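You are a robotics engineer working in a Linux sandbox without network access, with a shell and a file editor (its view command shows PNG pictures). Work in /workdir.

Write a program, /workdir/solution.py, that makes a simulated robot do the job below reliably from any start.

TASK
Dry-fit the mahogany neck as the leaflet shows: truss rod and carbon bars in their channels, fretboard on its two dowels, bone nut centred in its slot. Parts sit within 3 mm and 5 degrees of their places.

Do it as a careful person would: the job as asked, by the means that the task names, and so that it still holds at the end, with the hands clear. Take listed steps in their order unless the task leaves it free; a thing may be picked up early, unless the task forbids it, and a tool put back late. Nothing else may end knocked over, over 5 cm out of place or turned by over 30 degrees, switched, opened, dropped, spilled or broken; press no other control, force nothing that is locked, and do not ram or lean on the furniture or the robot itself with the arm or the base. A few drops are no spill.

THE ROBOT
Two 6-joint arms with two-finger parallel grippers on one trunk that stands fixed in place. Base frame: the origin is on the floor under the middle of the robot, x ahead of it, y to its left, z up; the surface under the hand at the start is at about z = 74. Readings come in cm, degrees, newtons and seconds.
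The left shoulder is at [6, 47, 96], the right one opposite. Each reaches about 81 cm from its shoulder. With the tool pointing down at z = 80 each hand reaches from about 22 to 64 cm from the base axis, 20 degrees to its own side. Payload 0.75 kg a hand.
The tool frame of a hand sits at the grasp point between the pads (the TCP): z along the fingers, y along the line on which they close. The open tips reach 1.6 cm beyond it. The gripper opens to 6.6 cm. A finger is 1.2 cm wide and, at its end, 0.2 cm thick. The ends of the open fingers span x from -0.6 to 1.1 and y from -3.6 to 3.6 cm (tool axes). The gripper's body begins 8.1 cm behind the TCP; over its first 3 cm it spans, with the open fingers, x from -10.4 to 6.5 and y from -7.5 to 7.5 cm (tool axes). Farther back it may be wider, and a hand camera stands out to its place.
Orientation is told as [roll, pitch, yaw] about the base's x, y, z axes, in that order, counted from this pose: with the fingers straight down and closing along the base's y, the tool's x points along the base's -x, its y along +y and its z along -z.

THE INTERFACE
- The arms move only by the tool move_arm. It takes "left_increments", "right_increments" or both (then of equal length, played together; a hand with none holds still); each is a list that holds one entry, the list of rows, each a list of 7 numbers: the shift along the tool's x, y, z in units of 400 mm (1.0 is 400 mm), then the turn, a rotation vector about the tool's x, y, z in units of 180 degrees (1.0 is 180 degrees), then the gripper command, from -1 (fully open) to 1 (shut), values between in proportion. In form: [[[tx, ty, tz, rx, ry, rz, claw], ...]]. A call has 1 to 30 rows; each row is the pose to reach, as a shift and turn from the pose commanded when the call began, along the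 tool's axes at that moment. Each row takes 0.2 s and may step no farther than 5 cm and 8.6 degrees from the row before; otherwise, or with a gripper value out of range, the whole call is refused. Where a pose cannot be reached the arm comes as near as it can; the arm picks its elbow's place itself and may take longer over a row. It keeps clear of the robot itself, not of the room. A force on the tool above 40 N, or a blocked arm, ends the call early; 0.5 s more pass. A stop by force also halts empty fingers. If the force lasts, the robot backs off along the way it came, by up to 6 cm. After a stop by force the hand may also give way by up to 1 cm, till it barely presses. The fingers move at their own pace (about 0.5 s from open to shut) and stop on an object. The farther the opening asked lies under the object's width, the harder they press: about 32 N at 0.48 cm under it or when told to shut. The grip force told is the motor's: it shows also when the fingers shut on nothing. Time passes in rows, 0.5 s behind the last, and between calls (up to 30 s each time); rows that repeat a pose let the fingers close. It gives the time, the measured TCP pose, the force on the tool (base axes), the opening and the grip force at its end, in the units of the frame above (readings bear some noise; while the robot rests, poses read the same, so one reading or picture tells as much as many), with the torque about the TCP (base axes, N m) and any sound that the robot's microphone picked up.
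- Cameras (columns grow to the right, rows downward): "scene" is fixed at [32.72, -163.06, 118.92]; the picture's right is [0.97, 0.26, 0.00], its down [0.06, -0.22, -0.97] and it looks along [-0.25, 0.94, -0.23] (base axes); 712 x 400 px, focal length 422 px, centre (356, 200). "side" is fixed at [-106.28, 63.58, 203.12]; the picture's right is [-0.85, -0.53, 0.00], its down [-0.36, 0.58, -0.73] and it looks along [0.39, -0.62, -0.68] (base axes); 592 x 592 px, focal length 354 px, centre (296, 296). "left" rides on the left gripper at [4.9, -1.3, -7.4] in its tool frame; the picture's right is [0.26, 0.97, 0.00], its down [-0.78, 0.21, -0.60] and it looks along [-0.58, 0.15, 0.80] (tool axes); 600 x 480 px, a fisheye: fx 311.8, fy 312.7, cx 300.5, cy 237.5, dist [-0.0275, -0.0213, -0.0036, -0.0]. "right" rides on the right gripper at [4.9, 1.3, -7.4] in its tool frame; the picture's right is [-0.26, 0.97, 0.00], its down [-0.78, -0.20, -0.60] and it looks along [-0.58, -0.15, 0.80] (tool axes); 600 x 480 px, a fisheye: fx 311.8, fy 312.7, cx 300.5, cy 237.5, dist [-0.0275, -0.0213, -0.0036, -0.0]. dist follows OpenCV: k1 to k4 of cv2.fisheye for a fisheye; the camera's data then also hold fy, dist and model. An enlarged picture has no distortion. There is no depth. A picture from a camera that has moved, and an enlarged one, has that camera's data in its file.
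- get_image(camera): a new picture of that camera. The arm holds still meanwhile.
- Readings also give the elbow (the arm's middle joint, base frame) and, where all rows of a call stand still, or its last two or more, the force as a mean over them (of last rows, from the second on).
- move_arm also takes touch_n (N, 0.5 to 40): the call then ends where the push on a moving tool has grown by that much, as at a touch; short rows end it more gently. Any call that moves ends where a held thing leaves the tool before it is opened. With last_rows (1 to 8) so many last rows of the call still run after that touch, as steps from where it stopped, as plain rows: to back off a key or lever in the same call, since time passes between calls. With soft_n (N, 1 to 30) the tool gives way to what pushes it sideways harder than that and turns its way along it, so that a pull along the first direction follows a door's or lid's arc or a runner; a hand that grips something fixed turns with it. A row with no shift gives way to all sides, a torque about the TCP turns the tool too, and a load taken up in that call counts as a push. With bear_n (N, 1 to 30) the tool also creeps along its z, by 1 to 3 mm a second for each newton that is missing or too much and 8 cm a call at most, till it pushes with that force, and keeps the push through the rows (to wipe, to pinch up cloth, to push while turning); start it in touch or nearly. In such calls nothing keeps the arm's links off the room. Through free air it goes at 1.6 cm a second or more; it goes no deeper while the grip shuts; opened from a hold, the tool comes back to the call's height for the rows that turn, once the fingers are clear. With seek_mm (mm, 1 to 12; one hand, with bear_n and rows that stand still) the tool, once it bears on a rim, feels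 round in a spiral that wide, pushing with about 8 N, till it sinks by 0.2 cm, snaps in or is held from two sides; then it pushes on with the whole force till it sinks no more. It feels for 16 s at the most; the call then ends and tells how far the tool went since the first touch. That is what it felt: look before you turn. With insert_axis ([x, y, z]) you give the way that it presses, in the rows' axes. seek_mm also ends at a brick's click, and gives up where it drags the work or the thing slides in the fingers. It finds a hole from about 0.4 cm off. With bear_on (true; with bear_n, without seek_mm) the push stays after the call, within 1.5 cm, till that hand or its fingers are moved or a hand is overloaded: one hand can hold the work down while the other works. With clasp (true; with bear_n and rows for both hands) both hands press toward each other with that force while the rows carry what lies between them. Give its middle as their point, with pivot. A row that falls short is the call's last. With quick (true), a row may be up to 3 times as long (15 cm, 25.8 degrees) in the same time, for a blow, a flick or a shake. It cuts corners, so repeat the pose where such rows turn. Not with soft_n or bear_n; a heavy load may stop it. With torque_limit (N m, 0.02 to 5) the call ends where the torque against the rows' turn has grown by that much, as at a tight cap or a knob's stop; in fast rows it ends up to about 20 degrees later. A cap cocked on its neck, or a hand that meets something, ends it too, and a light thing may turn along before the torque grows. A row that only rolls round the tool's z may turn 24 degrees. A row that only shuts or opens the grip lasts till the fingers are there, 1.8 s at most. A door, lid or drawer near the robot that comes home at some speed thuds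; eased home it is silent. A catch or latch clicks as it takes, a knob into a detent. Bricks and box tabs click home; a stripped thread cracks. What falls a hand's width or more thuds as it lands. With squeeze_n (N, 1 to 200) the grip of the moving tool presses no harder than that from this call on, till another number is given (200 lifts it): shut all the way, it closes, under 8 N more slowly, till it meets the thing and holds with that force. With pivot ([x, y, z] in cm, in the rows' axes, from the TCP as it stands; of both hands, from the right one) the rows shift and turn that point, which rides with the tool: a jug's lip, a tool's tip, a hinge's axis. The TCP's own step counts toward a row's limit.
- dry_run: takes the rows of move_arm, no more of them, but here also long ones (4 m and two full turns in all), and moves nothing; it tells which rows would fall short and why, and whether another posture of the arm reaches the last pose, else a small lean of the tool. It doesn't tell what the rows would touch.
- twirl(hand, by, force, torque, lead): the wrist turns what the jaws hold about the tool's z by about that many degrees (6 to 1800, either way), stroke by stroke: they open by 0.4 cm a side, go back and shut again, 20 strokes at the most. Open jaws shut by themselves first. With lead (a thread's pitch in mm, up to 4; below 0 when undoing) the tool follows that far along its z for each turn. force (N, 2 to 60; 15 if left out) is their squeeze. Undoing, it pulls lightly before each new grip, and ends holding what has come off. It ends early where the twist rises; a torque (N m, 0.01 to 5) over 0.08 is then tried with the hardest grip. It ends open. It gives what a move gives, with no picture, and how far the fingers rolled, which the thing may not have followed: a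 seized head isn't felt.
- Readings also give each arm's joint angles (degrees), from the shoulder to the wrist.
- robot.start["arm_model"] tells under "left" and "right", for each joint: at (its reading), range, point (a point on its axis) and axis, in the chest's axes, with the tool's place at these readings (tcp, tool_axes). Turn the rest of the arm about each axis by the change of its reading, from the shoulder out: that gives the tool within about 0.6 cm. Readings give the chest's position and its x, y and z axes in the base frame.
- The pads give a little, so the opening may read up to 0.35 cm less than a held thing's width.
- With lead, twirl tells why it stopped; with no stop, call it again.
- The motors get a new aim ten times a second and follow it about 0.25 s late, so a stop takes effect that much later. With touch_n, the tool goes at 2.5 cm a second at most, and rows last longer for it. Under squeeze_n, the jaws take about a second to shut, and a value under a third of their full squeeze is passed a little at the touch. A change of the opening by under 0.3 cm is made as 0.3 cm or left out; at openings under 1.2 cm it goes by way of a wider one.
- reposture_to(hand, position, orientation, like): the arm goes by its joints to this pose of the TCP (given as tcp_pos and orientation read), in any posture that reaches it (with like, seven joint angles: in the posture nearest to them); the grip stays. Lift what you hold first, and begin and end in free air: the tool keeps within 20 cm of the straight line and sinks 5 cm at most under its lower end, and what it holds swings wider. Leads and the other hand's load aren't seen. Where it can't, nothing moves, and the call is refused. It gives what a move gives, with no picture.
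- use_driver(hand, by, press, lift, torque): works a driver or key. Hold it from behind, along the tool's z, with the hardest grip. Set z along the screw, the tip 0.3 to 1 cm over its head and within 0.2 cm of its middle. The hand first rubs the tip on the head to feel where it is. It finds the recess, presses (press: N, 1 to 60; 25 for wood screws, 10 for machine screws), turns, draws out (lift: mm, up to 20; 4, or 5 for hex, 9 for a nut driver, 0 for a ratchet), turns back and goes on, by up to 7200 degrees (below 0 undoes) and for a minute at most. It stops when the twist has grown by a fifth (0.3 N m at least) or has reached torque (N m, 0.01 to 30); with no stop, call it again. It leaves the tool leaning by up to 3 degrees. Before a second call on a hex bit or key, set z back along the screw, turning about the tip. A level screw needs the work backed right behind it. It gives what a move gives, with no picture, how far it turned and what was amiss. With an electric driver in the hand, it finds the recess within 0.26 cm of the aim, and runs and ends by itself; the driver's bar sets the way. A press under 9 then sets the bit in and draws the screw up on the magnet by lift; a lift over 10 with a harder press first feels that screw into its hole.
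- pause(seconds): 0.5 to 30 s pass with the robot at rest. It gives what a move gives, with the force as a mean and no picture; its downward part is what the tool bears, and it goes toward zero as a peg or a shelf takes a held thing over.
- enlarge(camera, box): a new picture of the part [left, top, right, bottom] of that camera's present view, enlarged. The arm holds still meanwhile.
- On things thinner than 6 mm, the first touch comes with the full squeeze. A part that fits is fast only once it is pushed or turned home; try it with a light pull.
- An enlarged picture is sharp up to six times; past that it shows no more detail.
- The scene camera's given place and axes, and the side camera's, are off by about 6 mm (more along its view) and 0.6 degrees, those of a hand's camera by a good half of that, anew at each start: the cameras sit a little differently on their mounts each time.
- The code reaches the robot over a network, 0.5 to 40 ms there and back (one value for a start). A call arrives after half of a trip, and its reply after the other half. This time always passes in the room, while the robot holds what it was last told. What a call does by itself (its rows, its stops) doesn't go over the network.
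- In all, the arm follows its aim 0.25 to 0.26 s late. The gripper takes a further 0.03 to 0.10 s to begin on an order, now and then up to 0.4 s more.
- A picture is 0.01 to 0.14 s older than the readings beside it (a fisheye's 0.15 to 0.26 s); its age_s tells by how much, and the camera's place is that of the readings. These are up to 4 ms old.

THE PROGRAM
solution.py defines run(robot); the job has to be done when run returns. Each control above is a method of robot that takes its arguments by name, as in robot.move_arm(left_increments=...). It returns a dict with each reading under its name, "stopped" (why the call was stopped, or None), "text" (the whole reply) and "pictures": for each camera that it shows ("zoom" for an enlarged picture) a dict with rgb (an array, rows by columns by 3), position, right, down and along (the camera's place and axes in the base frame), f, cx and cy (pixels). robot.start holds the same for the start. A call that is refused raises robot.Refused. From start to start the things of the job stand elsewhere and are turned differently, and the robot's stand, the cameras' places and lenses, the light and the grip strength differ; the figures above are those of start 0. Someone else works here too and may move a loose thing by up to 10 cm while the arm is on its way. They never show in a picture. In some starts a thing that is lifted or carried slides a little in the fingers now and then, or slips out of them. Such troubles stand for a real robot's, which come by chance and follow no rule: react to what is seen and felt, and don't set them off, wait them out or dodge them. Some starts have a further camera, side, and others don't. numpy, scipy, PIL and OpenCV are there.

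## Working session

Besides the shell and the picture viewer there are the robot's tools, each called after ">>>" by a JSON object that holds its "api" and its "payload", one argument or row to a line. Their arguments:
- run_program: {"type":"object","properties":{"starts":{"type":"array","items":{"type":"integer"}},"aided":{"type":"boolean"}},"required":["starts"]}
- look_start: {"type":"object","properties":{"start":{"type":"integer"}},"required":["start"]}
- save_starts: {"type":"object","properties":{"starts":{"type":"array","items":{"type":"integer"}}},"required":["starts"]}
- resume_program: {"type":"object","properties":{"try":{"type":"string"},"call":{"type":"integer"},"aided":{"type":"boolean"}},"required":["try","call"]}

Start 0 reads:
t: 0.0
left_tcp_pos: [35.05, 3.59, 99.27]
left_orientation: [1.2, 0.8, -0.4]
left_ft_force: [-0.8, 0.6, 0.0]
left_torque: [0.01, 0.02, 0.02]
left_grip_width: 6.61
left_grasp_force: 0.1
left_joint angles: [56.2, 37.2, 0.0, 47.3, 0.1, 97.1, 55.8]
left_elbow: [18.72, 28.01, 116.3]
right_tcp_pos: [40.56, -35.36, 105.44]
right_orientation: [-0.3, 1.1, 0.1]
right_ft_force: [0.6, 0.0, 0.3]
right_torque: [-0.02, 0.0, 0.01]
right_grip_width: 6.61
right_grasp_force: 0.1
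right_joint angles: [18.6, 1.7, 0.0, 89.0, 0.1, 90.4, 18.4]
right_elbow: [12.49, -44.79, 125.8]
chest position: [-0.02, 0.01, 95.98]
chest axes: [[1.0, 0.0, 0.0], [0.0, 1.0, 0.0], [0.0, 0.0, 1.0]]
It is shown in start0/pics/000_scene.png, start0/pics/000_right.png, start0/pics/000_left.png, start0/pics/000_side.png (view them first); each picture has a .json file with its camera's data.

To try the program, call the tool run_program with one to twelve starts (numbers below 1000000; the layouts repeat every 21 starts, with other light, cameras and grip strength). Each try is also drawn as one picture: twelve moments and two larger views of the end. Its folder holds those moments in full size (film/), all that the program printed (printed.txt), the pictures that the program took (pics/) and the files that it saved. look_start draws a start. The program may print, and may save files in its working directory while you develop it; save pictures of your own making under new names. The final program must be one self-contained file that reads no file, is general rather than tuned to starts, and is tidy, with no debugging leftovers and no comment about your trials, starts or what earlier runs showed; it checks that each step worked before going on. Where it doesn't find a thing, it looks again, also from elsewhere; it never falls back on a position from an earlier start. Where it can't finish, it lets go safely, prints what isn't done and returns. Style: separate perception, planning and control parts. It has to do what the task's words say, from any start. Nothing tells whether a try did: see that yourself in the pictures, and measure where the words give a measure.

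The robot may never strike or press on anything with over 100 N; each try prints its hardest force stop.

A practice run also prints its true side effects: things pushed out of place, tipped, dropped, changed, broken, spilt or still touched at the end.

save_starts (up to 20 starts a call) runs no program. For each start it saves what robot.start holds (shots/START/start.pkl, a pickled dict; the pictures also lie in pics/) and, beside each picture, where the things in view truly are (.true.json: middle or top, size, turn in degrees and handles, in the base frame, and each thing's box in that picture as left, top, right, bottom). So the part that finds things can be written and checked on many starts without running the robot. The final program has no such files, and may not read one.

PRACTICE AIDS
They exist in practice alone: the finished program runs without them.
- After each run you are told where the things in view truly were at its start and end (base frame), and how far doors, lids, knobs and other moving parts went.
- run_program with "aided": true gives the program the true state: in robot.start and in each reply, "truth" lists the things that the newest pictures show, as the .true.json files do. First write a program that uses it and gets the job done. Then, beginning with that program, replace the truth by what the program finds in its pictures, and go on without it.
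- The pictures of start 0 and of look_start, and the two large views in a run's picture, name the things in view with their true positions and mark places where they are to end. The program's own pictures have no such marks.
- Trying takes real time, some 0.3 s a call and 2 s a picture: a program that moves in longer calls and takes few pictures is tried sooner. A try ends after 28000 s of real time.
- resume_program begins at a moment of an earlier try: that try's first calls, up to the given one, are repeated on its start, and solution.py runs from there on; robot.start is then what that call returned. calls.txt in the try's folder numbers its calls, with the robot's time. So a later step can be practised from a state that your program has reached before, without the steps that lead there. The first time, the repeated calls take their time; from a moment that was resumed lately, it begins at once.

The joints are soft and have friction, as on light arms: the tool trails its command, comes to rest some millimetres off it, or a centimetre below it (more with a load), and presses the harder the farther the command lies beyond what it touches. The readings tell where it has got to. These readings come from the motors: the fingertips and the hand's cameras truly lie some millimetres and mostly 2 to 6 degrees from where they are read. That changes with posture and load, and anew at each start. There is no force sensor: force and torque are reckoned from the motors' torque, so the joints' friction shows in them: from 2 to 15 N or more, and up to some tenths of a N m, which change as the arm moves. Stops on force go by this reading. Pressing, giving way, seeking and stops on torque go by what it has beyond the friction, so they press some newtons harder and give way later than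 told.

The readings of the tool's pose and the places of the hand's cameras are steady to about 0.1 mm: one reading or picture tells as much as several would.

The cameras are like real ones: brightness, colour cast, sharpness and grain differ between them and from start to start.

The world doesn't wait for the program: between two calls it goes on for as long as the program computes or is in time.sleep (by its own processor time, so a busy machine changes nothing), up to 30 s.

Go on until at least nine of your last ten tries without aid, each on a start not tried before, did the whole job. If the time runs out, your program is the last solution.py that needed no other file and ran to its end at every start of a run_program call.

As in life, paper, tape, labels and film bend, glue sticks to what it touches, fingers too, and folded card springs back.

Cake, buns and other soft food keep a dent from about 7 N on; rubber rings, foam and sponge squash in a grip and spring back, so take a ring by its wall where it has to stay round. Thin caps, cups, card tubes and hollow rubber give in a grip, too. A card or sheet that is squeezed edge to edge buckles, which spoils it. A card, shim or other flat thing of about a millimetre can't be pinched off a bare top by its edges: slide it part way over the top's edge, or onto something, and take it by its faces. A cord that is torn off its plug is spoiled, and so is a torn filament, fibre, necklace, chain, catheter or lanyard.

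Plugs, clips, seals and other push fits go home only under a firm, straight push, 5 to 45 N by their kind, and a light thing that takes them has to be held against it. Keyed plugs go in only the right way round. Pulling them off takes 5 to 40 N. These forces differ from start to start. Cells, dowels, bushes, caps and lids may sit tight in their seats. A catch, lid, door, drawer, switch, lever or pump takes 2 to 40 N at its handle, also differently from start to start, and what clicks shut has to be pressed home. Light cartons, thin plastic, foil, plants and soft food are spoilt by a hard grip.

```bash
cd /workdir; ls -laR . | head -50; cat start0/pics/*.json; nproc; free -g; python3 -c "import cv2, scipy, numpy; print(cv2.__version__, scipy.__version__, numpy.__version__)"; python3 --version
```

```text
.:
total 16
drwxr-xr-x  4 agent agent 4096 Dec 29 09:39 .
drwxr-xr-x 22 root  root  4096 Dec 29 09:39 ..
drwxr-xr-x  2 agent agent 4096 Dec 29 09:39 pics
drwxr-xr-x  3 agent agent 4096 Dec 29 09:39 start0

./pics:
total 8
drwxr-xr-x 2 agent agent 4096 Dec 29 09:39 .
drwxr-xr-x 4 agent agent 4096 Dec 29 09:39 ..

./start0:
total 12
drwxr-xr-x 3 agent agent 4096 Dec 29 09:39 .
drwxr-xr-x 4 agent agent 4096 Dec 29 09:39 ..
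drwxr-xr-x 2 agent agent 4096 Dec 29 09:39 pics

./start0/pics:
total 1760
drwxr-xr-x 2 agent agent   4096 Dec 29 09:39 .
drwxr-xr-x 3 agent agent   4096 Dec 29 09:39 ..
-rw-r--r-- 1 agent agent    270 Jan  1  1970 000_left.json
-rw-r--r-- 1 agent agent 368174 Jan  1  1970 000_left.png
-rw-r--r-- 1 agent agent    272 Jan  1  1970 000_right.json
-rw-r--r-- 1 agent agent 432706 Jan  1  1970 000_right.png
-rw-r--r-- 1 agent agent    195 Jan  1  1970 000_scene.json
-rw-r--r-- 1 agent agent 456885 Jan  1  1970 000_scene.png
-rw-r--r-- 1 agent agent    199 Jan  1  1970 000_side.json
-rw-r--r-- 1 agent agent 512746 Jan  1  1970 000_side.png
{"position": [30.26, 2.22, 106.67], "right": [-0.2496, 0.9681, 0.0231], "down": [0.786, 0.1885, 0.5888], "along": [0.5658, 0.1652, -0.8079], "f": 311.8, "cx": 300.5, "cy": 237.5, "fy": 312.7, "dist": [-0.0275, -0.0213, -0.0036, -0.0], "model": "fisheye", "age_s": 0.219}{"position": [35.81, -34.11, 112.99], "right": [0.2536, 0.9673, -0.0108], "down": [0.7877, -0.2, 0.5827], "along": [0.5615, -0.1562, -0.8126], "f": 311.8, "cx": 300.5, "cy": 237.5, "fy": 312.7, "dist": [-0.0275, -0.0213, -0.0036, -0.0], "model": "fisheye", "age_s": 0.214}{"position": [32.72, -163.06, 118.92], "right": [0.9658, 0.2594, 0.0], "down": [0.0596, -0.2218, -0.9733], "along": [-0.2524, 0.94, -0.2297], "f": 422.2, "cx": 356.0, "cy": 200.0, "age_s": 0.029}{"position": [-106.28, 63.58, 203.12], "right": [-0.8483, -0.5295, 0.0], "down": [-0.3593, 0.5756, -0.7345], "along": [0.3889, -0.6231, -0.6786], "f": 354.0, "cx": 296.0, "cy": 296.0, "age_s": 0.053}2
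               total        used        free      shared  buff/cache   available
Mem:               3           0           3           0           0           3
Swap:              0           0           0
4.12.0 1.16.1 2.3.5
Python 3.13.15
```

View /workdir/start0/pics/000_scene.png

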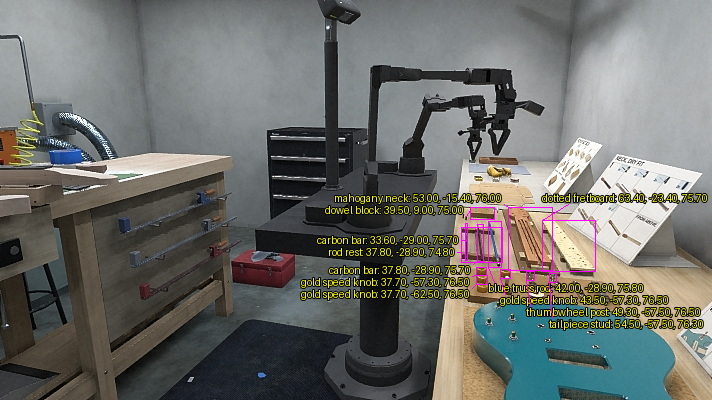

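View /workdir/start0/pics/000_right.png

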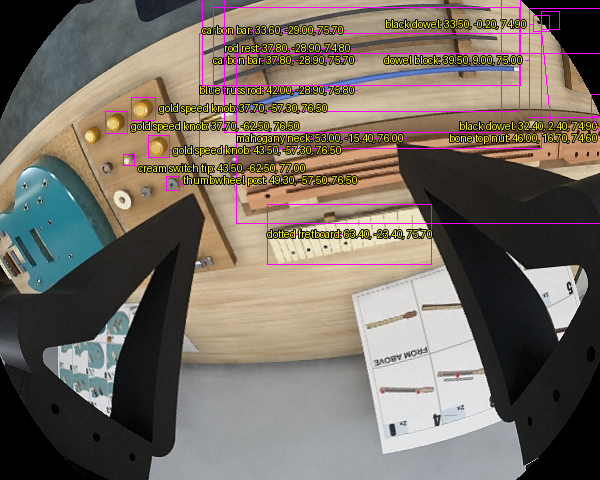

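View /workdir/start0/pics/000_left.png

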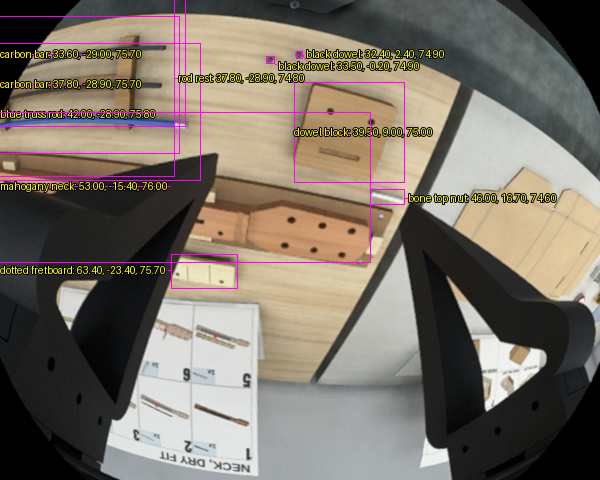

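View /workdir/start0/pics/000_side.png

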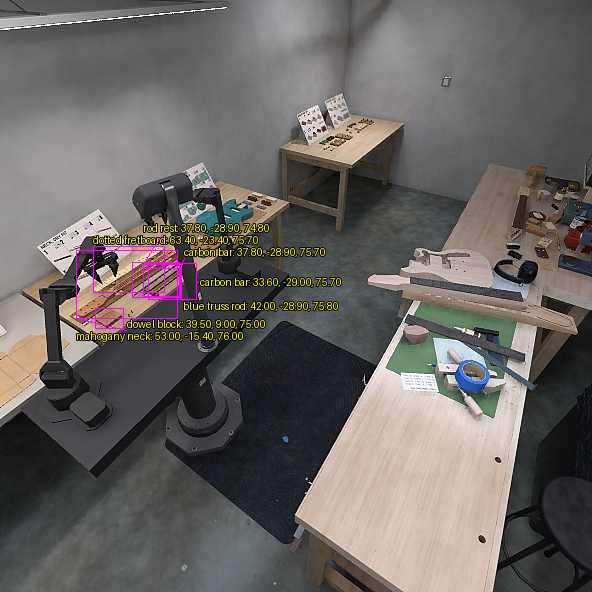

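>>> {"api": "save_starts", "payload": {
  "starts": [0,1,2,3,4,5,6,7,8,9,10,11,12,13,14,15,16,17,18,19]
}}

```text
shots/0: start.pkl, pics/000_scene.true.json, pics/000_right.true.json, pics/000_left.true.json, pics/000_side.true.json
shots/1: start.pkl, pics/000_scene.true.json, pics/000_right.true.json, pics/000_left.true.json, pics/000_side.true.json
shots/2: start.pkl, pics/000_scene.true.json, pics/000_right.true.json, pics/000_left.true.json, pics/000_side.true.json
shots/3: start.pkl, pics/000_scene.true.json, pics/000_right.true.json, pics/000_left.true.json, pics/000_side.true.json
shots/4: start.pkl, pics/000_scene.true.json, pics/000_right.true.json, pics/000_left.true.json, pics/000_side.true.json
shots/5: start.pkl, pics/000_scene.true.json, pics/000_right.true.json, pics/000_left.true.json, pics/000_side.true.json
shots/6: start.pkl, pics/000_scene.true.json, pics/000_right.true.json, pics/000_left.true.json, pics/000_side.true.json
shots/7: start.pkl, pics/000_scene.true.json, pics/000_right.true.json, pics/000_left.true.json, pics/000_side.true.json
shots/8: start.pkl, pics/000_scene.true.json, pics/000_right.true.json, pics/000_left.true.json, pics/000_side.true.json
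shots/9: start.pkl, pics/000_scene.true.json, pics/000_right.true.json, pics/000_left.true.json, pics/000_side.true.json
shots/10: start.pkl, pics/000_scene.true.json, pics/000_right.true.json, pics/000_left.true.json, pics/000_side.true.json
shots/11: start.pkl, pics/000_scene.true.json, pics/000_right.true.json, pics/000_left.true.json, pics/000_side.true.json
shots/12: start.pkl, pics/000_scene.true.json, pics/000_right.true.json, pics/000_left.true.json, pics/000_side.true.json
shots/13: start.pkl, pics/000_scene.true.json, pics/000_right.true.json, pics/000_left.true.json, pics/000_side.true.json
shots/14: start.pkl, pics/000_scene.true.json, pics/000_right.true.json, pics/000_left.true.json, pics/000_side.true.json
shots/15: start.pkl, pics/000_scene.true.json, pics/000_right.true.json, pics/000_left.true.json, pics/000_side.true.json
shots/16: start.pkl, pics/000_scene.true.json, pics/000_right.true.json, pics/000_left.true.json, pics/000_side.true.json
shots/17: start.pkl, pics/000_scene.true.json, pics/000_right.true.json, pics/000_left.true.json, pics/000_side.true.json
shots/18: start.pkl, pics/000_scene.true.json, pics/000_right.true.json, pics/000_left.true.json, pics/000_side.true.json
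shots/19: start.pkl, pics/000_scene.true.json, pics/000_right.true.json, pics/000_left.true.json, pics/000_side.true.json
```

```bash
cd /workdir; ls shots shots/0 shots/0/pics; for f in shots/0/pics/*.true.json; do echo $f; cat $f; echo; done
```

```text
shots:
0
1
10
11
12
13
14
15
16
17
18
19
2
3
4
5
6
7
8
9

shots/0:
pics
start.pkl

shots/0/pics:
000_left.json
000_left.png
000_left.true.json
000_right.json
000_right.png
000_right.true.json
000_scene.json
000_scene.png
000_scene.true.json
000_side.json
000_side.png
000_side.true.json
shots/0/pics/000_left.true.json
{"time_s": 0.0, "things": [{"name": "blue truss rod", "centre": [42.0, -28.9, 75.8], "size": [42.8, 0.9, 0.9], "yaw": -89.0, "tilt": 0, "foot_top_z": [75.4, 76.3], "box": [-22, 43, 200, 180]}, {"name": "carbon bar", "centre": [33.6, -29.0, 75.7], "size": [36.0, 0.5, 0.6], "yaw": -89.0, "tilt": 0, "foot_top_z": [75.4, 76.0], "box": [-11, -14, 185, 126]}, {"name": "carbon bar", "centre": [37.8, -28.9, 75.7], "size": [36.0, 0.5, 0.6], "yaw": -89.0, "tilt": 0, "foot_top_z": [75.4, 76.0], "box": [-17, 16, 179, 153]}, {"name": "dotted fretboard", "centre": [63.4, -23.4, 75.7], "size": [47.0, 5.8, 0.6], "yaw": -89.0, "tilt": 0, "foot_top_z": [75.4, 76.0], "box": [171, 254, 237, 288]}, {"name": "black dowel", "centre": [33.5, -0.2, 74.9], "size": [0.6, 0.6, 1.8], "yaw": -146.0, "tilt": 0, "foot_top_z": [74.0, 75.8], "box": [266, 56, 274, 63]}, {"name": "black dowel", "centre": [32.4, 2.4, 74.9], "size": [0.6, 0.6, 1.8], "yaw": 121.0, "tilt": 0, "foot_top_z": [74.0, 75.8], "box": [296, 51, 302, 58]}, {"name": "bone top nut", "centre": [46.0, 16.7, 74.6], "size": [4.3, 0.5, 1.2], "yaw": 89.0, "tilt": 0, "foot_top_z": [74.0, 75.2], "box": [370, 189, 404, 204]}, {"name": "dowel block", "centre": [39.5, 9.0, 75.0], "size":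 [9.0, 9.0, 2.0], "yaw": -90.0, "tilt": 0, "foot_top_z": [74.0, 76.0], "box": [294, 82, 404, 182]}, {"name": "rod rest", "centre": [37.8, -28.9, 74.8], "size": [28.0, 11.2, 1.6], "yaw": -89.0, "tilt": 0, "foot_top_z": [74.0, 75.6], "box": [-21, -19, 174, 176]}, {"name": "mahogany neck", "centre": [53.0, -15.4, 76.0], "size": [64.1, 7.4, 2.2], "yaw": -90.0, "tilt": 0, "foot_top_z": [74.9, 77.1], "box": [-16, 112, 370, 262]}, {"name": "gold speed knob", "centre": [43.5, -57.3, 76.5], "size": [2.5, 2.4, 1.4], "yaw": 90.0, "tilt": 0, "foot_top_z": [75.8, 77.2]}, {"name": "gold speed knob", "centre": [37.7, -57.3, 76.5], "size": [2.5, 2.4, 1.4], "yaw": 90.0, "tilt": 0, "foot_top_z": [75.8, 77.2]}, {"name": "thumbwheel post", "centre": [49.3, -57.5, 76.5], "size": [1.8, 1.8, 2.6], "yaw": 90.0, "tilt": 0, "foot_top_z": [75.2, 77.8]}, {"name": "tailpiece stud", "centre": [54.5, -57.5, 76.3], "size": [1.4, 1.4, 3.0], "yaw": 90.0, "tilt": 0, "foot_top_z": [74.8, 77.7]}, {"name": "cream switch tip", "centre": [43.5, -62.5, 77.0], "size": [1.0, 1.0, 1.7], "yaw": 90.0, "tilt": 0, "foot_top_z": [76.2, 77.9]}, {"name": "gold speed knob", "centre": [37.7, -62.5, 76.5], "size": [2.5, 2.4, 1.4], "yaw": 90.0, "tilt": 0, "foot_top_z": [75.8, 77.2]}]}
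shots/0/pics/000_right.true.json
{"time_s": 0.0, "things": [{"name": "blue truss rod", "centre": [42.0, -28.9, 75.8], "size": [42.8, 0.9, 0.9], "yaw": -89.0, "tilt": 0, "foot_top_z": [75.4, 76.3], "box": [199, 33, 541, 148]}, {"name": "carbon bar", "centre": [33.6, -29.0, 75.7], "size": [36.0, 0.5, 0.6], "yaw": -89.0, "tilt": 0, "foot_top_z": [75.4, 76.0], "box": [202, -23, 520, 85]}, {"name": "carbon bar", "centre": [37.8, -28.9, 75.7], "size": [36.0, 0.5, 0.6], "yaw": -89.0, "tilt": 0, "foot_top_z": [75.4, 76.0], "box": [213, 7, 519, 111]}, {"name": "dotted fretboard", "centre": [63.4, -23.4, 75.7], "size": [47.0, 5.8, 0.6], "yaw": -89.0, "tilt": 0, "foot_top_z": [75.4, 76.0], "box": [267, 204, 431, 264]}, {"name": "black dowel", "centre": [33.5, -0.2, 74.9], "size": [0.6, 0.6, 1.8], "yaw": -146.0, "tilt": 0, "foot_top_z": [74.0, 75.8], "box": [533, 15, 549, 31]}, {"name": "black dowel", "centre": [32.4, 2.4, 74.9], "size": [0.6, 0.6, 1.8], "yaw": 121.0, "tilt": 0, "foot_top_z": [74.0, 75.8], "box": [541, 11, 559, 29]}, {"name": "bone top nut", "centre": [46.0, 16.7, 74.6], "size": [4.3, 0.5, 1.2], "yaw": 89.0, "tilt": 0, "foot_top_z": [74.0, 75.2], "box": [591, 94, 609, 116]}, {"name": "dowel block", "centre": [39.5, 9.0, 75.0], "size": [9.0, 9.0, 2.0], "yaw": -90.0, "tilt": 0, "foot_top_z": [74.0, 76.0], "box": [529, 8, 609, 117]}, {"name": "rod rest", "centre": [37.8, -28.9, 74.8], "size": [28.0, 11.2, 1.6], "yaw": -89.0, "tilt": 0, "foot_top_z": [74.0, 75.6], "box": [224, -25, 501, 132]}, {"name": "mahogany neck", "centre": [53.0, -15.4, 76.0], "size": [64.1, 7.4, 2.2], "yaw": -90.0, "tilt": 0, "foot_top_z": [74.9, 77.1], "box": [236, 53, 617, 223]}, {"name": "gold speed knob", "centre": [43.5, -57.3, 76.5], "size": [2.5, 2.4, 1.4], "yaw": 90.0, "tilt": 0, "foot_top_z":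 [75.8, 77.2], "box": [148, 135, 169, 157]}, {"name": "gold speed knob", "centre": [37.7, -57.3, 76.5], "size": [2.5, 2.4, 1.4], "yaw": 90.0, "tilt": 0, "foot_top_z": [75.8, 77.2], "box": [131, 97, 155, 120]}, {"name": "thumbwheel post", "centre": [49.3, -57.5, 76.5], "size": [1.8, 1.8, 2.6], "yaw": 90.0, "tilt": 0, "foot_top_z": [75.2, 77.8], "box": [166, 176, 179, 190]}, {"name": "tailpiece stud", "centre": [54.5, -57.5, 76.3], "size": [1.4, 1.4, 3.0], "yaw": 90.0, "tilt": 0, "foot_top_z": [74.8, 77.7]}, {"name": "cream switch tip", "centre": [43.5, -62.5, 77.0], "size": [1.0, 1.0, 1.7], "yaw": 90.0, "tilt": 0, "foot_top_z": [76.2, 77.9], "box": [123, 154, 134, 165]}, {"name": "gold speed knob", "centre": [37.7, -62.5, 76.5], "size": [2.5, 2.4, 1.4], "yaw": 90.0, "tilt": 0, "foot_top_z": [75.8, 77.2], "box": [105, 111, 127, 133]}]}
shots/0/pics/000_scene.true.json
{"time_s": 0.0, "things": [{"name": "blue truss rod", "centre": [42.0, -28.9, 75.8], "size": [42.8, 0.9, 0.9], "yaw": -89.0, "tilt": 0, "foot_top_z": [75.4, 76.3], "box": [488, 221, 501, 267]}, {"name": "carbon bar", "centre": [33.6, -29.0, 75.7], "size": [36.0, 0.5, 0.6], "yaw": -89.0, "tilt": 0, "foot_top_z": [75.4, 76.0], "box": [465, 223, 467, 260]}, {"name": "carbon bar", "centre": [37.8, -28.9, 75.7], "size": [36.0, 0.5, 0.6], "yaw": -89.0, "tilt": 0, "foot_top_z": [75.4, 76.0], "box": [477, 224, 483, 261]}, {"name": "dotted fretboard", "centre": [63.4, -23.4, 75.7], "size": [47.0, 5.8, 0.6], "yaw": -89.0, "tilt": 0, "foot_top_z": [75.4, 76.0], "box": [542, 220, 595, 271]}, {"name": "black dowel", "centre": [33.5, -0.2, 74.9], "size": [0.6, 0.6, 1.8], "yaw": -146.0, "tilt": 0, "foot_top_z": [74.0, 75.8]}, {"name": "black dowel", "centre": [32.4, 2.4, 74.9], "size": [0.6, 0.6, 1.8], "yaw": 121.0, "tilt":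 0, "foot_top_z": [74.0, 75.8]}, {"name": "bone top nut", "centre": [46.0, 16.7, 74.6], "size": [4.3, 0.5, 1.2], "yaw": 89.0, "tilt": 0, "foot_top_z": [74.0, 75.2]}, {"name": "dowel block", "centre": [39.5, 9.0, 75.0], "size": [9.0, 9.0, 2.0], "yaw": -90.0, "tilt": 0, "foot_top_z": [74.0, 76.0], "box": [470, 207, 494, 219]}, {"name": "rod rest", "centre": [37.8, -28.9, 74.8], "size": [28.0, 11.2, 1.6], "yaw": -89.0, "tilt": 0, "foot_top_z": [74.0, 75.6], "box": [461, 227, 502, 262]}, {"name": "mahogany neck", "centre": [53.0, -15.4, 76.0], "size": [64.1, 7.4, 2.2], "yaw": -90.0, "tilt": 0, "foot_top_z": [74.9, 77.1], "box": [508, 207, 552, 270]}, {"name": "gold speed knob", "centre": [43.5, -57.3, 76.5], "size": [2.5, 2.4, 1.4], "yaw": 90.0, "tilt": 0, "foot_top_z": [75.8, 77.2], "box": [500, 269, 510, 278]}, {"name": "gold speed knob", "centre": [37.7, -57.3, 76.5], "size": [2.5, 2.4, 1.4], "yaw": 90.0, "tilt": 0, "foot_top_z": [75.8, 77.2], "box": [476, 267, 486, 275]}, {"name": "thumbwheel post", "centre": [49.3, -57.5, 76.5], "size": [1.8, 1.8, 2.6], "yaw": 90.0, "tilt": 0, "foot_top_z": [75.2, 77.8], "box": [526, 271, 534, 280]}, {"name": "tailpiece stud", "centre": [54.5, -57.5, 76.3], "size": [1.4, 1.4, 3.0], "yaw": 90.0, "tilt": 0, "foot_top_z": [74.8, 77.7], "box": [549, 273, 556, 282]}, {"name": "cream switch tip", "centre": [43.5, -62.5, 77.0], "size": [1.0, 1.0, 1.7], "yaw": 90.0, "tilt": 0, "foot_top_z": [76.2, 77.9]}, {"name": "gold speed knob", "centre": [37.7, -62.5, 76.5], "size": [2.5, 2.4, 1.4], "yaw": 90.0, "tilt": 0, "foot_top_z": [75.8, 77.2], "box": [476, 275, 487, 284]}]}
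shots/0/pics/000_side.true.json
{"time_s": 0.0, "things": [{"name": "blue truss rod", "centre": [42.0, -28.9, 75.8], "size": [42.8, 0.9, 0.9], "yaw": -89.0, "tilt": 0, "foot_top_z": [75.4, 76.3], "box": [132, 262, 179, 297]}, {"name": "carbon bar", "centre": [33.6, -29.0, 75.7], "size": [36.0, 0.5, 0.6], "yaw": -89.0, "tilt": 0, "foot_top_z": [75.4, 76.0], "box": [148, 263, 196, 299]}, {"name": "carbon bar", "centre": [37.8, -28.9, 75.7], "size": [36.0, 0.5, 0.6], "yaw": -89.0, "tilt": 0, "foot_top_z": [75.4, 76.0], "box": [143, 268, 180, 296]}, {"name": "dotted fretboard", "centre": [63.4, -23.4, 75.7], "size": [47.0, 5.8, 0.6], "yaw": -89.0, "tilt": 0, "foot_top_z": [75.4, 76.0], "box": [93, 246, 164, 292]}, {"name": "black dowel", "centre": [33.5, -0.2, 74.9], "size": [0.6, 0.6, 1.8], "yaw": -146.0, "tilt": 0, "foot_top_z": [74.0, 75.8]}, {"name": "black dowel", "centre": [32.4, 2.4, 74.9], "size": [0.6, 0.6, 1.8], "yaw": 121.0, "tilt": 0, "foot_top_z": [74.0, 75.8]}, {"name": "bone top nut", "centre": [46.0, 16.7, 74.6], "size": [4.3, 0.5, 1.2], "yaw": 89.0, "tilt": 0, "foot_top_z": [74.0, 75.2]}, {"name": "dowel block", "centre": [39.5, 9.0, 75.0], "size": [9.0, 9.0, 2.0], "yaw": -90.0, "tilt": 0, "foot_top_z": [74.0, 76.0], "box": [95, 308, 123, 328]}, {"name": "rod rest", "centre": [37.8, -28.9, 74.8], "size": [28.0, 11.2, 1.6], "yaw": -89.0, "tilt": 0, "foot_top_z": [74.0, 75.6], "box": [143, 264, 181, 297]}, {"name": "mahogany neck", "centre": [53.0, -15.4, 76.0], "size": [64.1, 7.4, 2.2], "yaw": -90.0, "tilt": 0, "foot_top_z": [74.9, 77.1], "box": [76, 250, 177, 318]}, {"name": "gold speed knob", "centre": [43.5, -57.3, 76.5], "size": [2.5, 2.4, 1.4], "yaw": 90.0, "tilt": 0, "foot_top_z": [75.8, 77.2]}, {"name": "gold speed knob", "centre": [37.7, -57.3, 76.5],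 "size": [2.5, 2.4, 1.4], "yaw": 90.0, "tilt": 0, "foot_top_z": [75.8, 77.2]}, {"name": "thumbwheel post", "centre": [49.3, -57.5, 76.5], "size": [1.8, 1.8, 2.6], "yaw": 90.0, "tilt": 0, "foot_top_z": [75.2, 77.8]}, {"name": "tailpiece stud", "centre": [54.5, -57.5, 76.3], "size": [1.4, 1.4, 3.0], "yaw": 90.0, "tilt": 0, "foot_top_z": [74.8, 77.7]}, {"name": "cream switch tip", "centre": [43.5, -62.5, 77.0], "size": [1.0, 1.0, 1.7], "yaw": 90.0, "tilt": 0, "foot_top_z": [76.2, 77.9]}, {"name": "gold speed knob", "centre": [37.7, -62.5, 76.5], "size": [2.5, 2.4, 1.4], "yaw": 90.0, "tilt": 0, "foot_top_z": [75.8, 77.2]}]}
```

```bash
cd /workdir; cat > /tmp/s.py <<'E'
import json,pickle,glob
import numpy as np
s=pickle.load(open('shots/0/start.pkl','rb'))
for k,v in s.items():
    if k=='pictures':
        for c,p in v.items(): print(c,{a:(b.shape if a=='rgb' else b) for a,b in p.items()})
    else: print(k,repr(v))
for i in range(20):
    s=pickle.load(open(f'shots/{i}/start.pkl','rb'))
    print('==',i,s['left_tcp_pos'],s['right_tcp_pos'],s['chest position'], {c:(p['rgb'].shape,round(p['f']),p.get('model')) for c,p in s['pictures'].items()})
    t=json.load(open(f'shots/{i}/pics/000_left.true.json'))
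    for o in t['things']:
        if any(w in o['name'] for w in ['knob','post','stud','switch']): continue
        print('   ',o['name'],o['centre'],o['size'],o['yaw'],o['tilt'],o['foot_top_z'],{k:v for k,v in o.items() if k not in('name','centre','size','yaw','tilt','foot_top_z','box')})
E
python3 /tmp/s.py
```

```text
stopped None
text 't: 0.0\nleft_tcp_pos: [35.05, 3.59, 99.27]\nleft_orientation: [1.2, 0.8, -0.4]\nleft_ft_force: [-0.8, 0.6, 0.0]\nleft_torque: [0.01, 0.02, 0.02]\nleft_grip_width: 6.61\nleft_grasp_force: 0.1\nleft_joint angles: [56.2, 37.2, 0.0, 47.3, 0.1, 97.1, 55.8]\nleft_elbow: [18.72, 28.01, 116.3]\nright_tcp_pos: [40.56, -35.36, 105.44]\nright_orientation: [-0.3, 1.1, 0.1]\nright_ft_force: [0.6, 0.0, 0.3]\nright_torque: [-0.02, 0.0, 0.01]\nright_grip_width: 6.61\nright_grasp_force: 0.1\nright_joint angles: [18.6, 1.7, 0.0, 89.0, 0.1, 90.4, 18.4]\nright_elbow: [12.49, -44.79, 125.8]\nchest position: [-0.02, 0.01, 95.98]\nchest axes: [[1.0, 0.0, 0.0], [0.0, 1.0, 0.0], [0.0, 0.0, 1.0]]'
t 0.0
left_tcp_pos [35.05, 3.59, 99.27]
left_orientation [1.2, 0.8, -0.4]
left_ft_force [-0.8, 0.6, 0.0]
left_torque [0.01, 0.02, 0.02]
left_grip_width 6.61
left_grasp_force 0.1
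left_joint angles [56.2, 37.2, 0.0, 47.3, 0.1, 97.1, 55.8]
left_elbow [18.72, 28.01, 116.3]
right_tcp_pos [40.56, -35.36, 105.44]
right_orientation [-0.3, 1.1, 0.1]
right_ft_force [0.6, 0.0, 0.3]
right_torque [-0.02, 0.0, 0.01]
right_grip_width 6.61
right_grasp_force 0.1
right_joint angles [18.6, 1.7, 0.0, 89.0, 0.1, 90.4, 18.4]
right_elbow [12.49, -44.79, 125.8]
chest position [-0.02, 0.01, 95.98]
chest axes [[1.0, 0.0, 0.0], [0.0, 1.0, 0.0], [0.0, 0.0, 1.0]]
scene {'position': array([  32.72, -163.06,  118.92]), 'right': array([0.9658, 0.2594, 0.    ]), 'down': array([ 0.0596, -0.2218, -0.9733]), 'along': array([-0.2524,  0.94  , -0.2297]), 'f': 422.2, 'cx': 356.0, 'cy': 200.0, 'age_s': 0.029, 'rgb': (400, 712, 3)}
right {'position': array([ 35.81, -34.11, 112.99]), 'right': array([ 0.2536,  0.9673, -0.0108]), 'down': array([ 0.7877, -0.2   ,  0.5827]), 'along': array([ 0.5615, -0.1562, -0.8126]), 'f': 311.8, 'cx': 300.5, 'cy': 237.5, 'fy': 312.7, 'dist': array([-0.0275, -0.0213, -0.0036, -0.    ]), 'model': 'fisheye', 'age_s': 0.214, 'rgb': (480, 600, 3)}
left {'position': array([ 30.26,   2.22, 106.67]), 'right': array([-0.2496,  0.9681,  0.0231]), 'down': array([0.786 , 0.1885, 0.5888]), 'along': array([ 0.5658,  0.1652, -0.8079]), 'f': 311.8, 'cx': 300.5, 'cy': 237.5, 'fy': 312.7, 'dist': array([-0.0275, -0.0213, -0.0036, -0.    ]), 'model': 'fisheye', 'age_s': 0.219, 'rgb': (480, 600, 3)}
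side {'position': array([-106.28,   63.58,  203.12]), 'right': array([-0.8483, -0.5295,  0.    ]), 'down': array([-0.3593,  0.5756, -0.7345]), 'along': array([ 0.3889, -0.6231, -0.6786]), 'f': 354.0, 'cx': 296.0, 'cy': 296.0, 'age_s': 0.053, 'rgb': (592, 592, 3)}
arm_model {'left': {'at': [56.18, 37.16, 0.0, 47.27, 0.06, 97.05, 55.77], 'range': [[-175.0, 175.0], [-104.0, 70.0], [0.0, 0.0], [2.0, 178.0], [-175.0, 175.0], [-105.0, 126.0], [-175.0, 175.0]], 'point': [[6.0, 47.0, -4.8], [6.0, 47.0, 0.0], [6.0, 47.0, 0.0], [18.73, 28.0, 20.31], [29.81, 11.47, 22.26], [35.34, 3.2, 23.23], [35.19, 3.42, 12.76]], 'axis': [[0.0, 0.0, -1.0], [0.8308, 0.5566, 0.0], [0.0, 0.0, 0.0], [0.8308, 0.5566, 0.0], [-0.5539, 0.8269, -0.0972], [0.8308, 0.5565, -0.001], [0.0151, -0.0208, 0.9997]], 'slides': [False, False, False, False, False, False, False], 'tcp': [35.05, 3.61, 3.26], 'tool_axes': [[-0.9999, 0.0064, 0.0145], [0.0067, 0.9998, 0.0207], [-0.0143, 0.0208, -0.9997]]}, 'right': {'at': [18.57, 1.74, 0.0, 88.98, 0.07, 90.45, 18.38], 'range': [[-175.0, 175.0], [-104.0, 70.0], [0.0, 0.0], [2.0, 178.0], [-175.0, 175.0], [-105.0, 126.0], [-175.0, 175.0]], 'point': [[6.0, -47.0, -4.8], [6.0, -47.0, 0.0], [6.0, -47.0, 0.0], [12.51, -44.81, 29.8], [31.46, -38.45, 29.55], [40.94, -35.26, 29.43], [40.74, -35.32, 18.95]], 'axis': [[0.0, 0.0, 1.0], [-0.3184, 0.9479, 0.0], [0.0, 0.0, 0.0], [-0.3184, 0.9479, 0.0], [0.9479, 0.3184, -0.0126], [-0.3184, 0.9479, 0.0012], [-0.0198, -0.0054, -0.9998]], 'slides': [False, False, False, False, False, False, False], 'tcp': [40.56, -35.37, 9.46], 'tool_axes': [[-0.9998, -0.0025, 0.019], [-0.0026, 1.0, -0.0053], [-0.019, -0.0054, -0.9998]]}}
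== 0 [35.05, 3.59, 99.27] [40.56, -35.36, 105.44] [-0.02, 0.01, 95.98] {'scene': ((400, 712, 3), 422, None), 'right': ((480, 600, 3), 312, 'fisheye'), 'left': ((480, 600, 3), 312, 'fisheye'), 'side': ((592, 592, 3), 354, None)}
    blue truss rod [42.0, -28.9, 75.8] [42.8, 0.9, 0.9] -89.0 0 [75.4, 76.3] {}
    carbon bar [33.6, -29.0, 75.7] [36.0, 0.5, 0.6] -89.0 0 [75.4, 76.0] {}
    carbon bar [37.8, -28.9, 75.7] [36.0, 0.5, 0.6] -89.0 0 [75.4, 76.0] {}
    dotted fretboard [63.4, -23.4, 75.7] [47.0, 5.8, 0.6] -89.0 0 [75.4, 76.0] {}
    black dowel [33.5, -0.2, 74.9] [0.6, 0.6, 1.8] -146.0 0 [74.0, 75.8] {}
    black dowel [32.4, 2.4, 74.9] [0.6, 0.6, 1.8] 121.0 0 [74.0, 75.8] {}
    bone top nut [46.0, 16.7, 74.6] [4.3, 0.5, 1.2] 89.0 0 [74.0, 75.2] {}
    dowel block [39.5, 9.0, 75.0] [9.0, 9.0, 2.0] -90.0 0 [74.0, 76.0] {}
    rod rest [37.8, -28.9, 74.8] [28.0, 11.2, 1.6] -89.0 0 [74.0, 75.6] {}
    mahogany neck [53.0, -15.4, 76.0] [64.1, 7.4, 2.2] -90.0 0 [74.9, 77.1] {}
== 1 [29.91, 18.98, 108.09] [28.43, -4.77, 104.11] [-0.02, 0.01, 96.0] {'scene': ((400, 712, 3), 433, None), 'right': ((480, 600, 3), 312, 'fisheye'), 'left': ((480, 600, 3), 312, 'fisheye'), 'side': ((592, 592, 3), 294, None)}
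    blue truss rod [44.2, -4.9, 75.8] [42.8, 0.9, 0.9] -94.0 0 [75.4, 76.3] {}
    carbon bar [35.9, -4.2, 75.7] [36.0, 0.5, 0.6] -94.0 0 [75.4, 76.0] {}
    carbon bar [40.1, -4.5, 75.7] [36.0, 0.5, 0.6] -94.0 0 [75.4, 76.0] {}
    dotted fretboard [64.9, 6.5, 75.7] [47.0, 5.8, 0.6] -92.0 0 [75.4, 76.0] {}
    black dowel [31.3, 26.9, 74.9] [0.6, 0.6, 1.8] 118.0 0 [74.0, 75.8] {}
    black dowel [29.8, 5.8, 74.9] [0.6, 0.6, 1.8] -135.0 0 [74.0, 75.8] {}
    bone top nut [60.1, 15.7, 74.6] [4.3, 0.5, 1.2] -104.0 0 [74.0, 75.2] {}
    rod rest [40.1, -4.5, 74.8] [28.0, 11.2, 1.6] -94.0 0 [74.0, 75.6] {}
    dowel block [39.5, 29.0, 75.0] [9.0, 9.0, 2.0] -90.0 0 [74.0, 76.0] {}
    mahogany neck [53.0, 4.6, 76.0] [64.1, 7.4, 2.2] -90.0 0 [74.9, 77.1] {}
== 2 [28.66, 3.21, 103.98] [33.45, -25.11, 107.52] [0.02, -0.0, 95.99] {'scene': ((400, 712, 3), 531, None), 'right': ((480, 600, 3), 312, 'fisheye'), 'left': ((480, 600, 3), 312, 'fisheye'), 'side': ((592, 592, 3), 392, None)}
    blue truss rod [47.9, -20.5, 75.8] [42.8, 0.9, 0.9] -83.0 0 [75.4, 76.3] {}
    carbon bar [39.5, -21.5, 75.7] [36.0, 0.5, 0.6] -83.0 0 [75.4, 76.0] {}
    carbon bar [43.7, -21.0, 75.7] [36.0, 0.5, 0.6] -83.0 0 [75.4, 76.0] {}
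    dotted fretboard [67.8, -23.9, 75.7] [47.0, 5.8, 0.6] -90.0 0 [75.4, 76.0] {}
    black dowel [49.8, 11.0, 74.9] [0.6, 0.6, 1.8] 37.0 0 [74.0, 75.8] {}
    black dowel [45.9, 6.0, 74.9] [0.6, 0.6, 1.8] 60.0 0 [74.0, 75.8] {}
    bone top nut [41.6, -19.4, 74.6] [4.3, 0.5, 1.2] 109.0 0 [74.0, 75.2] {}
    dowel block [41.4, 11.6, 75.0] [9.0, 9.0, 2.0] -97.0 0 [74.0, 76.0] {}
    rod rest [43.7, -21.0, 74.8] [28.0, 11.2, 1.6] -83.0 0 [74.0, 75.6] {}
    mahogany neck [58.0, -15.4, 76.0] [64.1, 7.4, 2.2] -90.0 0 [74.9, 77.1] {}
== 3 [35.13, 2.13, 95.83] [38.29, -33.01, 101.59] [-0.01, 0.01, 96.0] {'scene': ((400, 712, 3), 520, None), 'right': ((480, 600, 3), 312, 'fisheye'), 'left': ((480, 600, 3), 312, 'fisheye'), 'side': ((592, 592, 3), 348, None)}
    blue truss rod [37.6, -26.8, 75.8] [42.8, 0.9, 0.9] -83.0 0 [75.4, 76.3] {}
    carbon bar [29.3, -27.8, 75.7] [36.0, 0.5, 0.6] -83.0 0 [75.4, 76.0] {}
    carbon bar [33.5, -27.3, 75.7] [36.0, 0.5, 0.6] -83.0 0 [75.4, 76.0] {}
    dotted fretboard [60.4, -31.2, 75.7] [47.0, 5.8, 0.6] -87.0 0 [75.4, 76.0] {}
    black dowel [53.9, -1.7, 74.9] [0.6, 0.6, 1.8] -90.0 0 [74.0, 75.8] {}
    black dowel [41.4, 2.2, 74.9] [0.6, 0.6, 1.8] 89.0 0 [74.0, 75.8] {}
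    bone top nut [29.3, 12.9, 74.6] [4.3, 0.5, 1.2] 49.0 0 [74.0, 75.2] {}
    dowel block [34.5, 4.0, 75.0] [9.0, 9.0, 2.0] -90.0 0 [74.0, 76.0] {}
    rod rest [33.5, -27.3, 74.8] [28.0, 11.2, 1.6] -83.0 0 [74.0, 75.6] {}
    mahogany neck [48.0, -20.4, 76.0] [64.1, 7.4, 2.2] -90.0 0 [74.9, 77.1] {}Traceback (most recent call last):
  File "/tmp/s.py", line 14, in <module>
    print('   ',o['name'],o['centre'],o['size'],o['yaw'],o['tilt'],o['foot_top_z'],{k:v for k,v in o.items() if k not in('name','centre','size','yaw','tilt','foot_top_z','box')})
                                      ~^^^^^^^^
KeyError: 'size'
```

>>> {"api": "save_starts", "payload": {
  "starts": [20]
}}

```text
shots/20: start.pkl, pics/000_scene.true.json, pics/000_right.true.json, pics/000_left.true.json, pics/000_side.true.json
```

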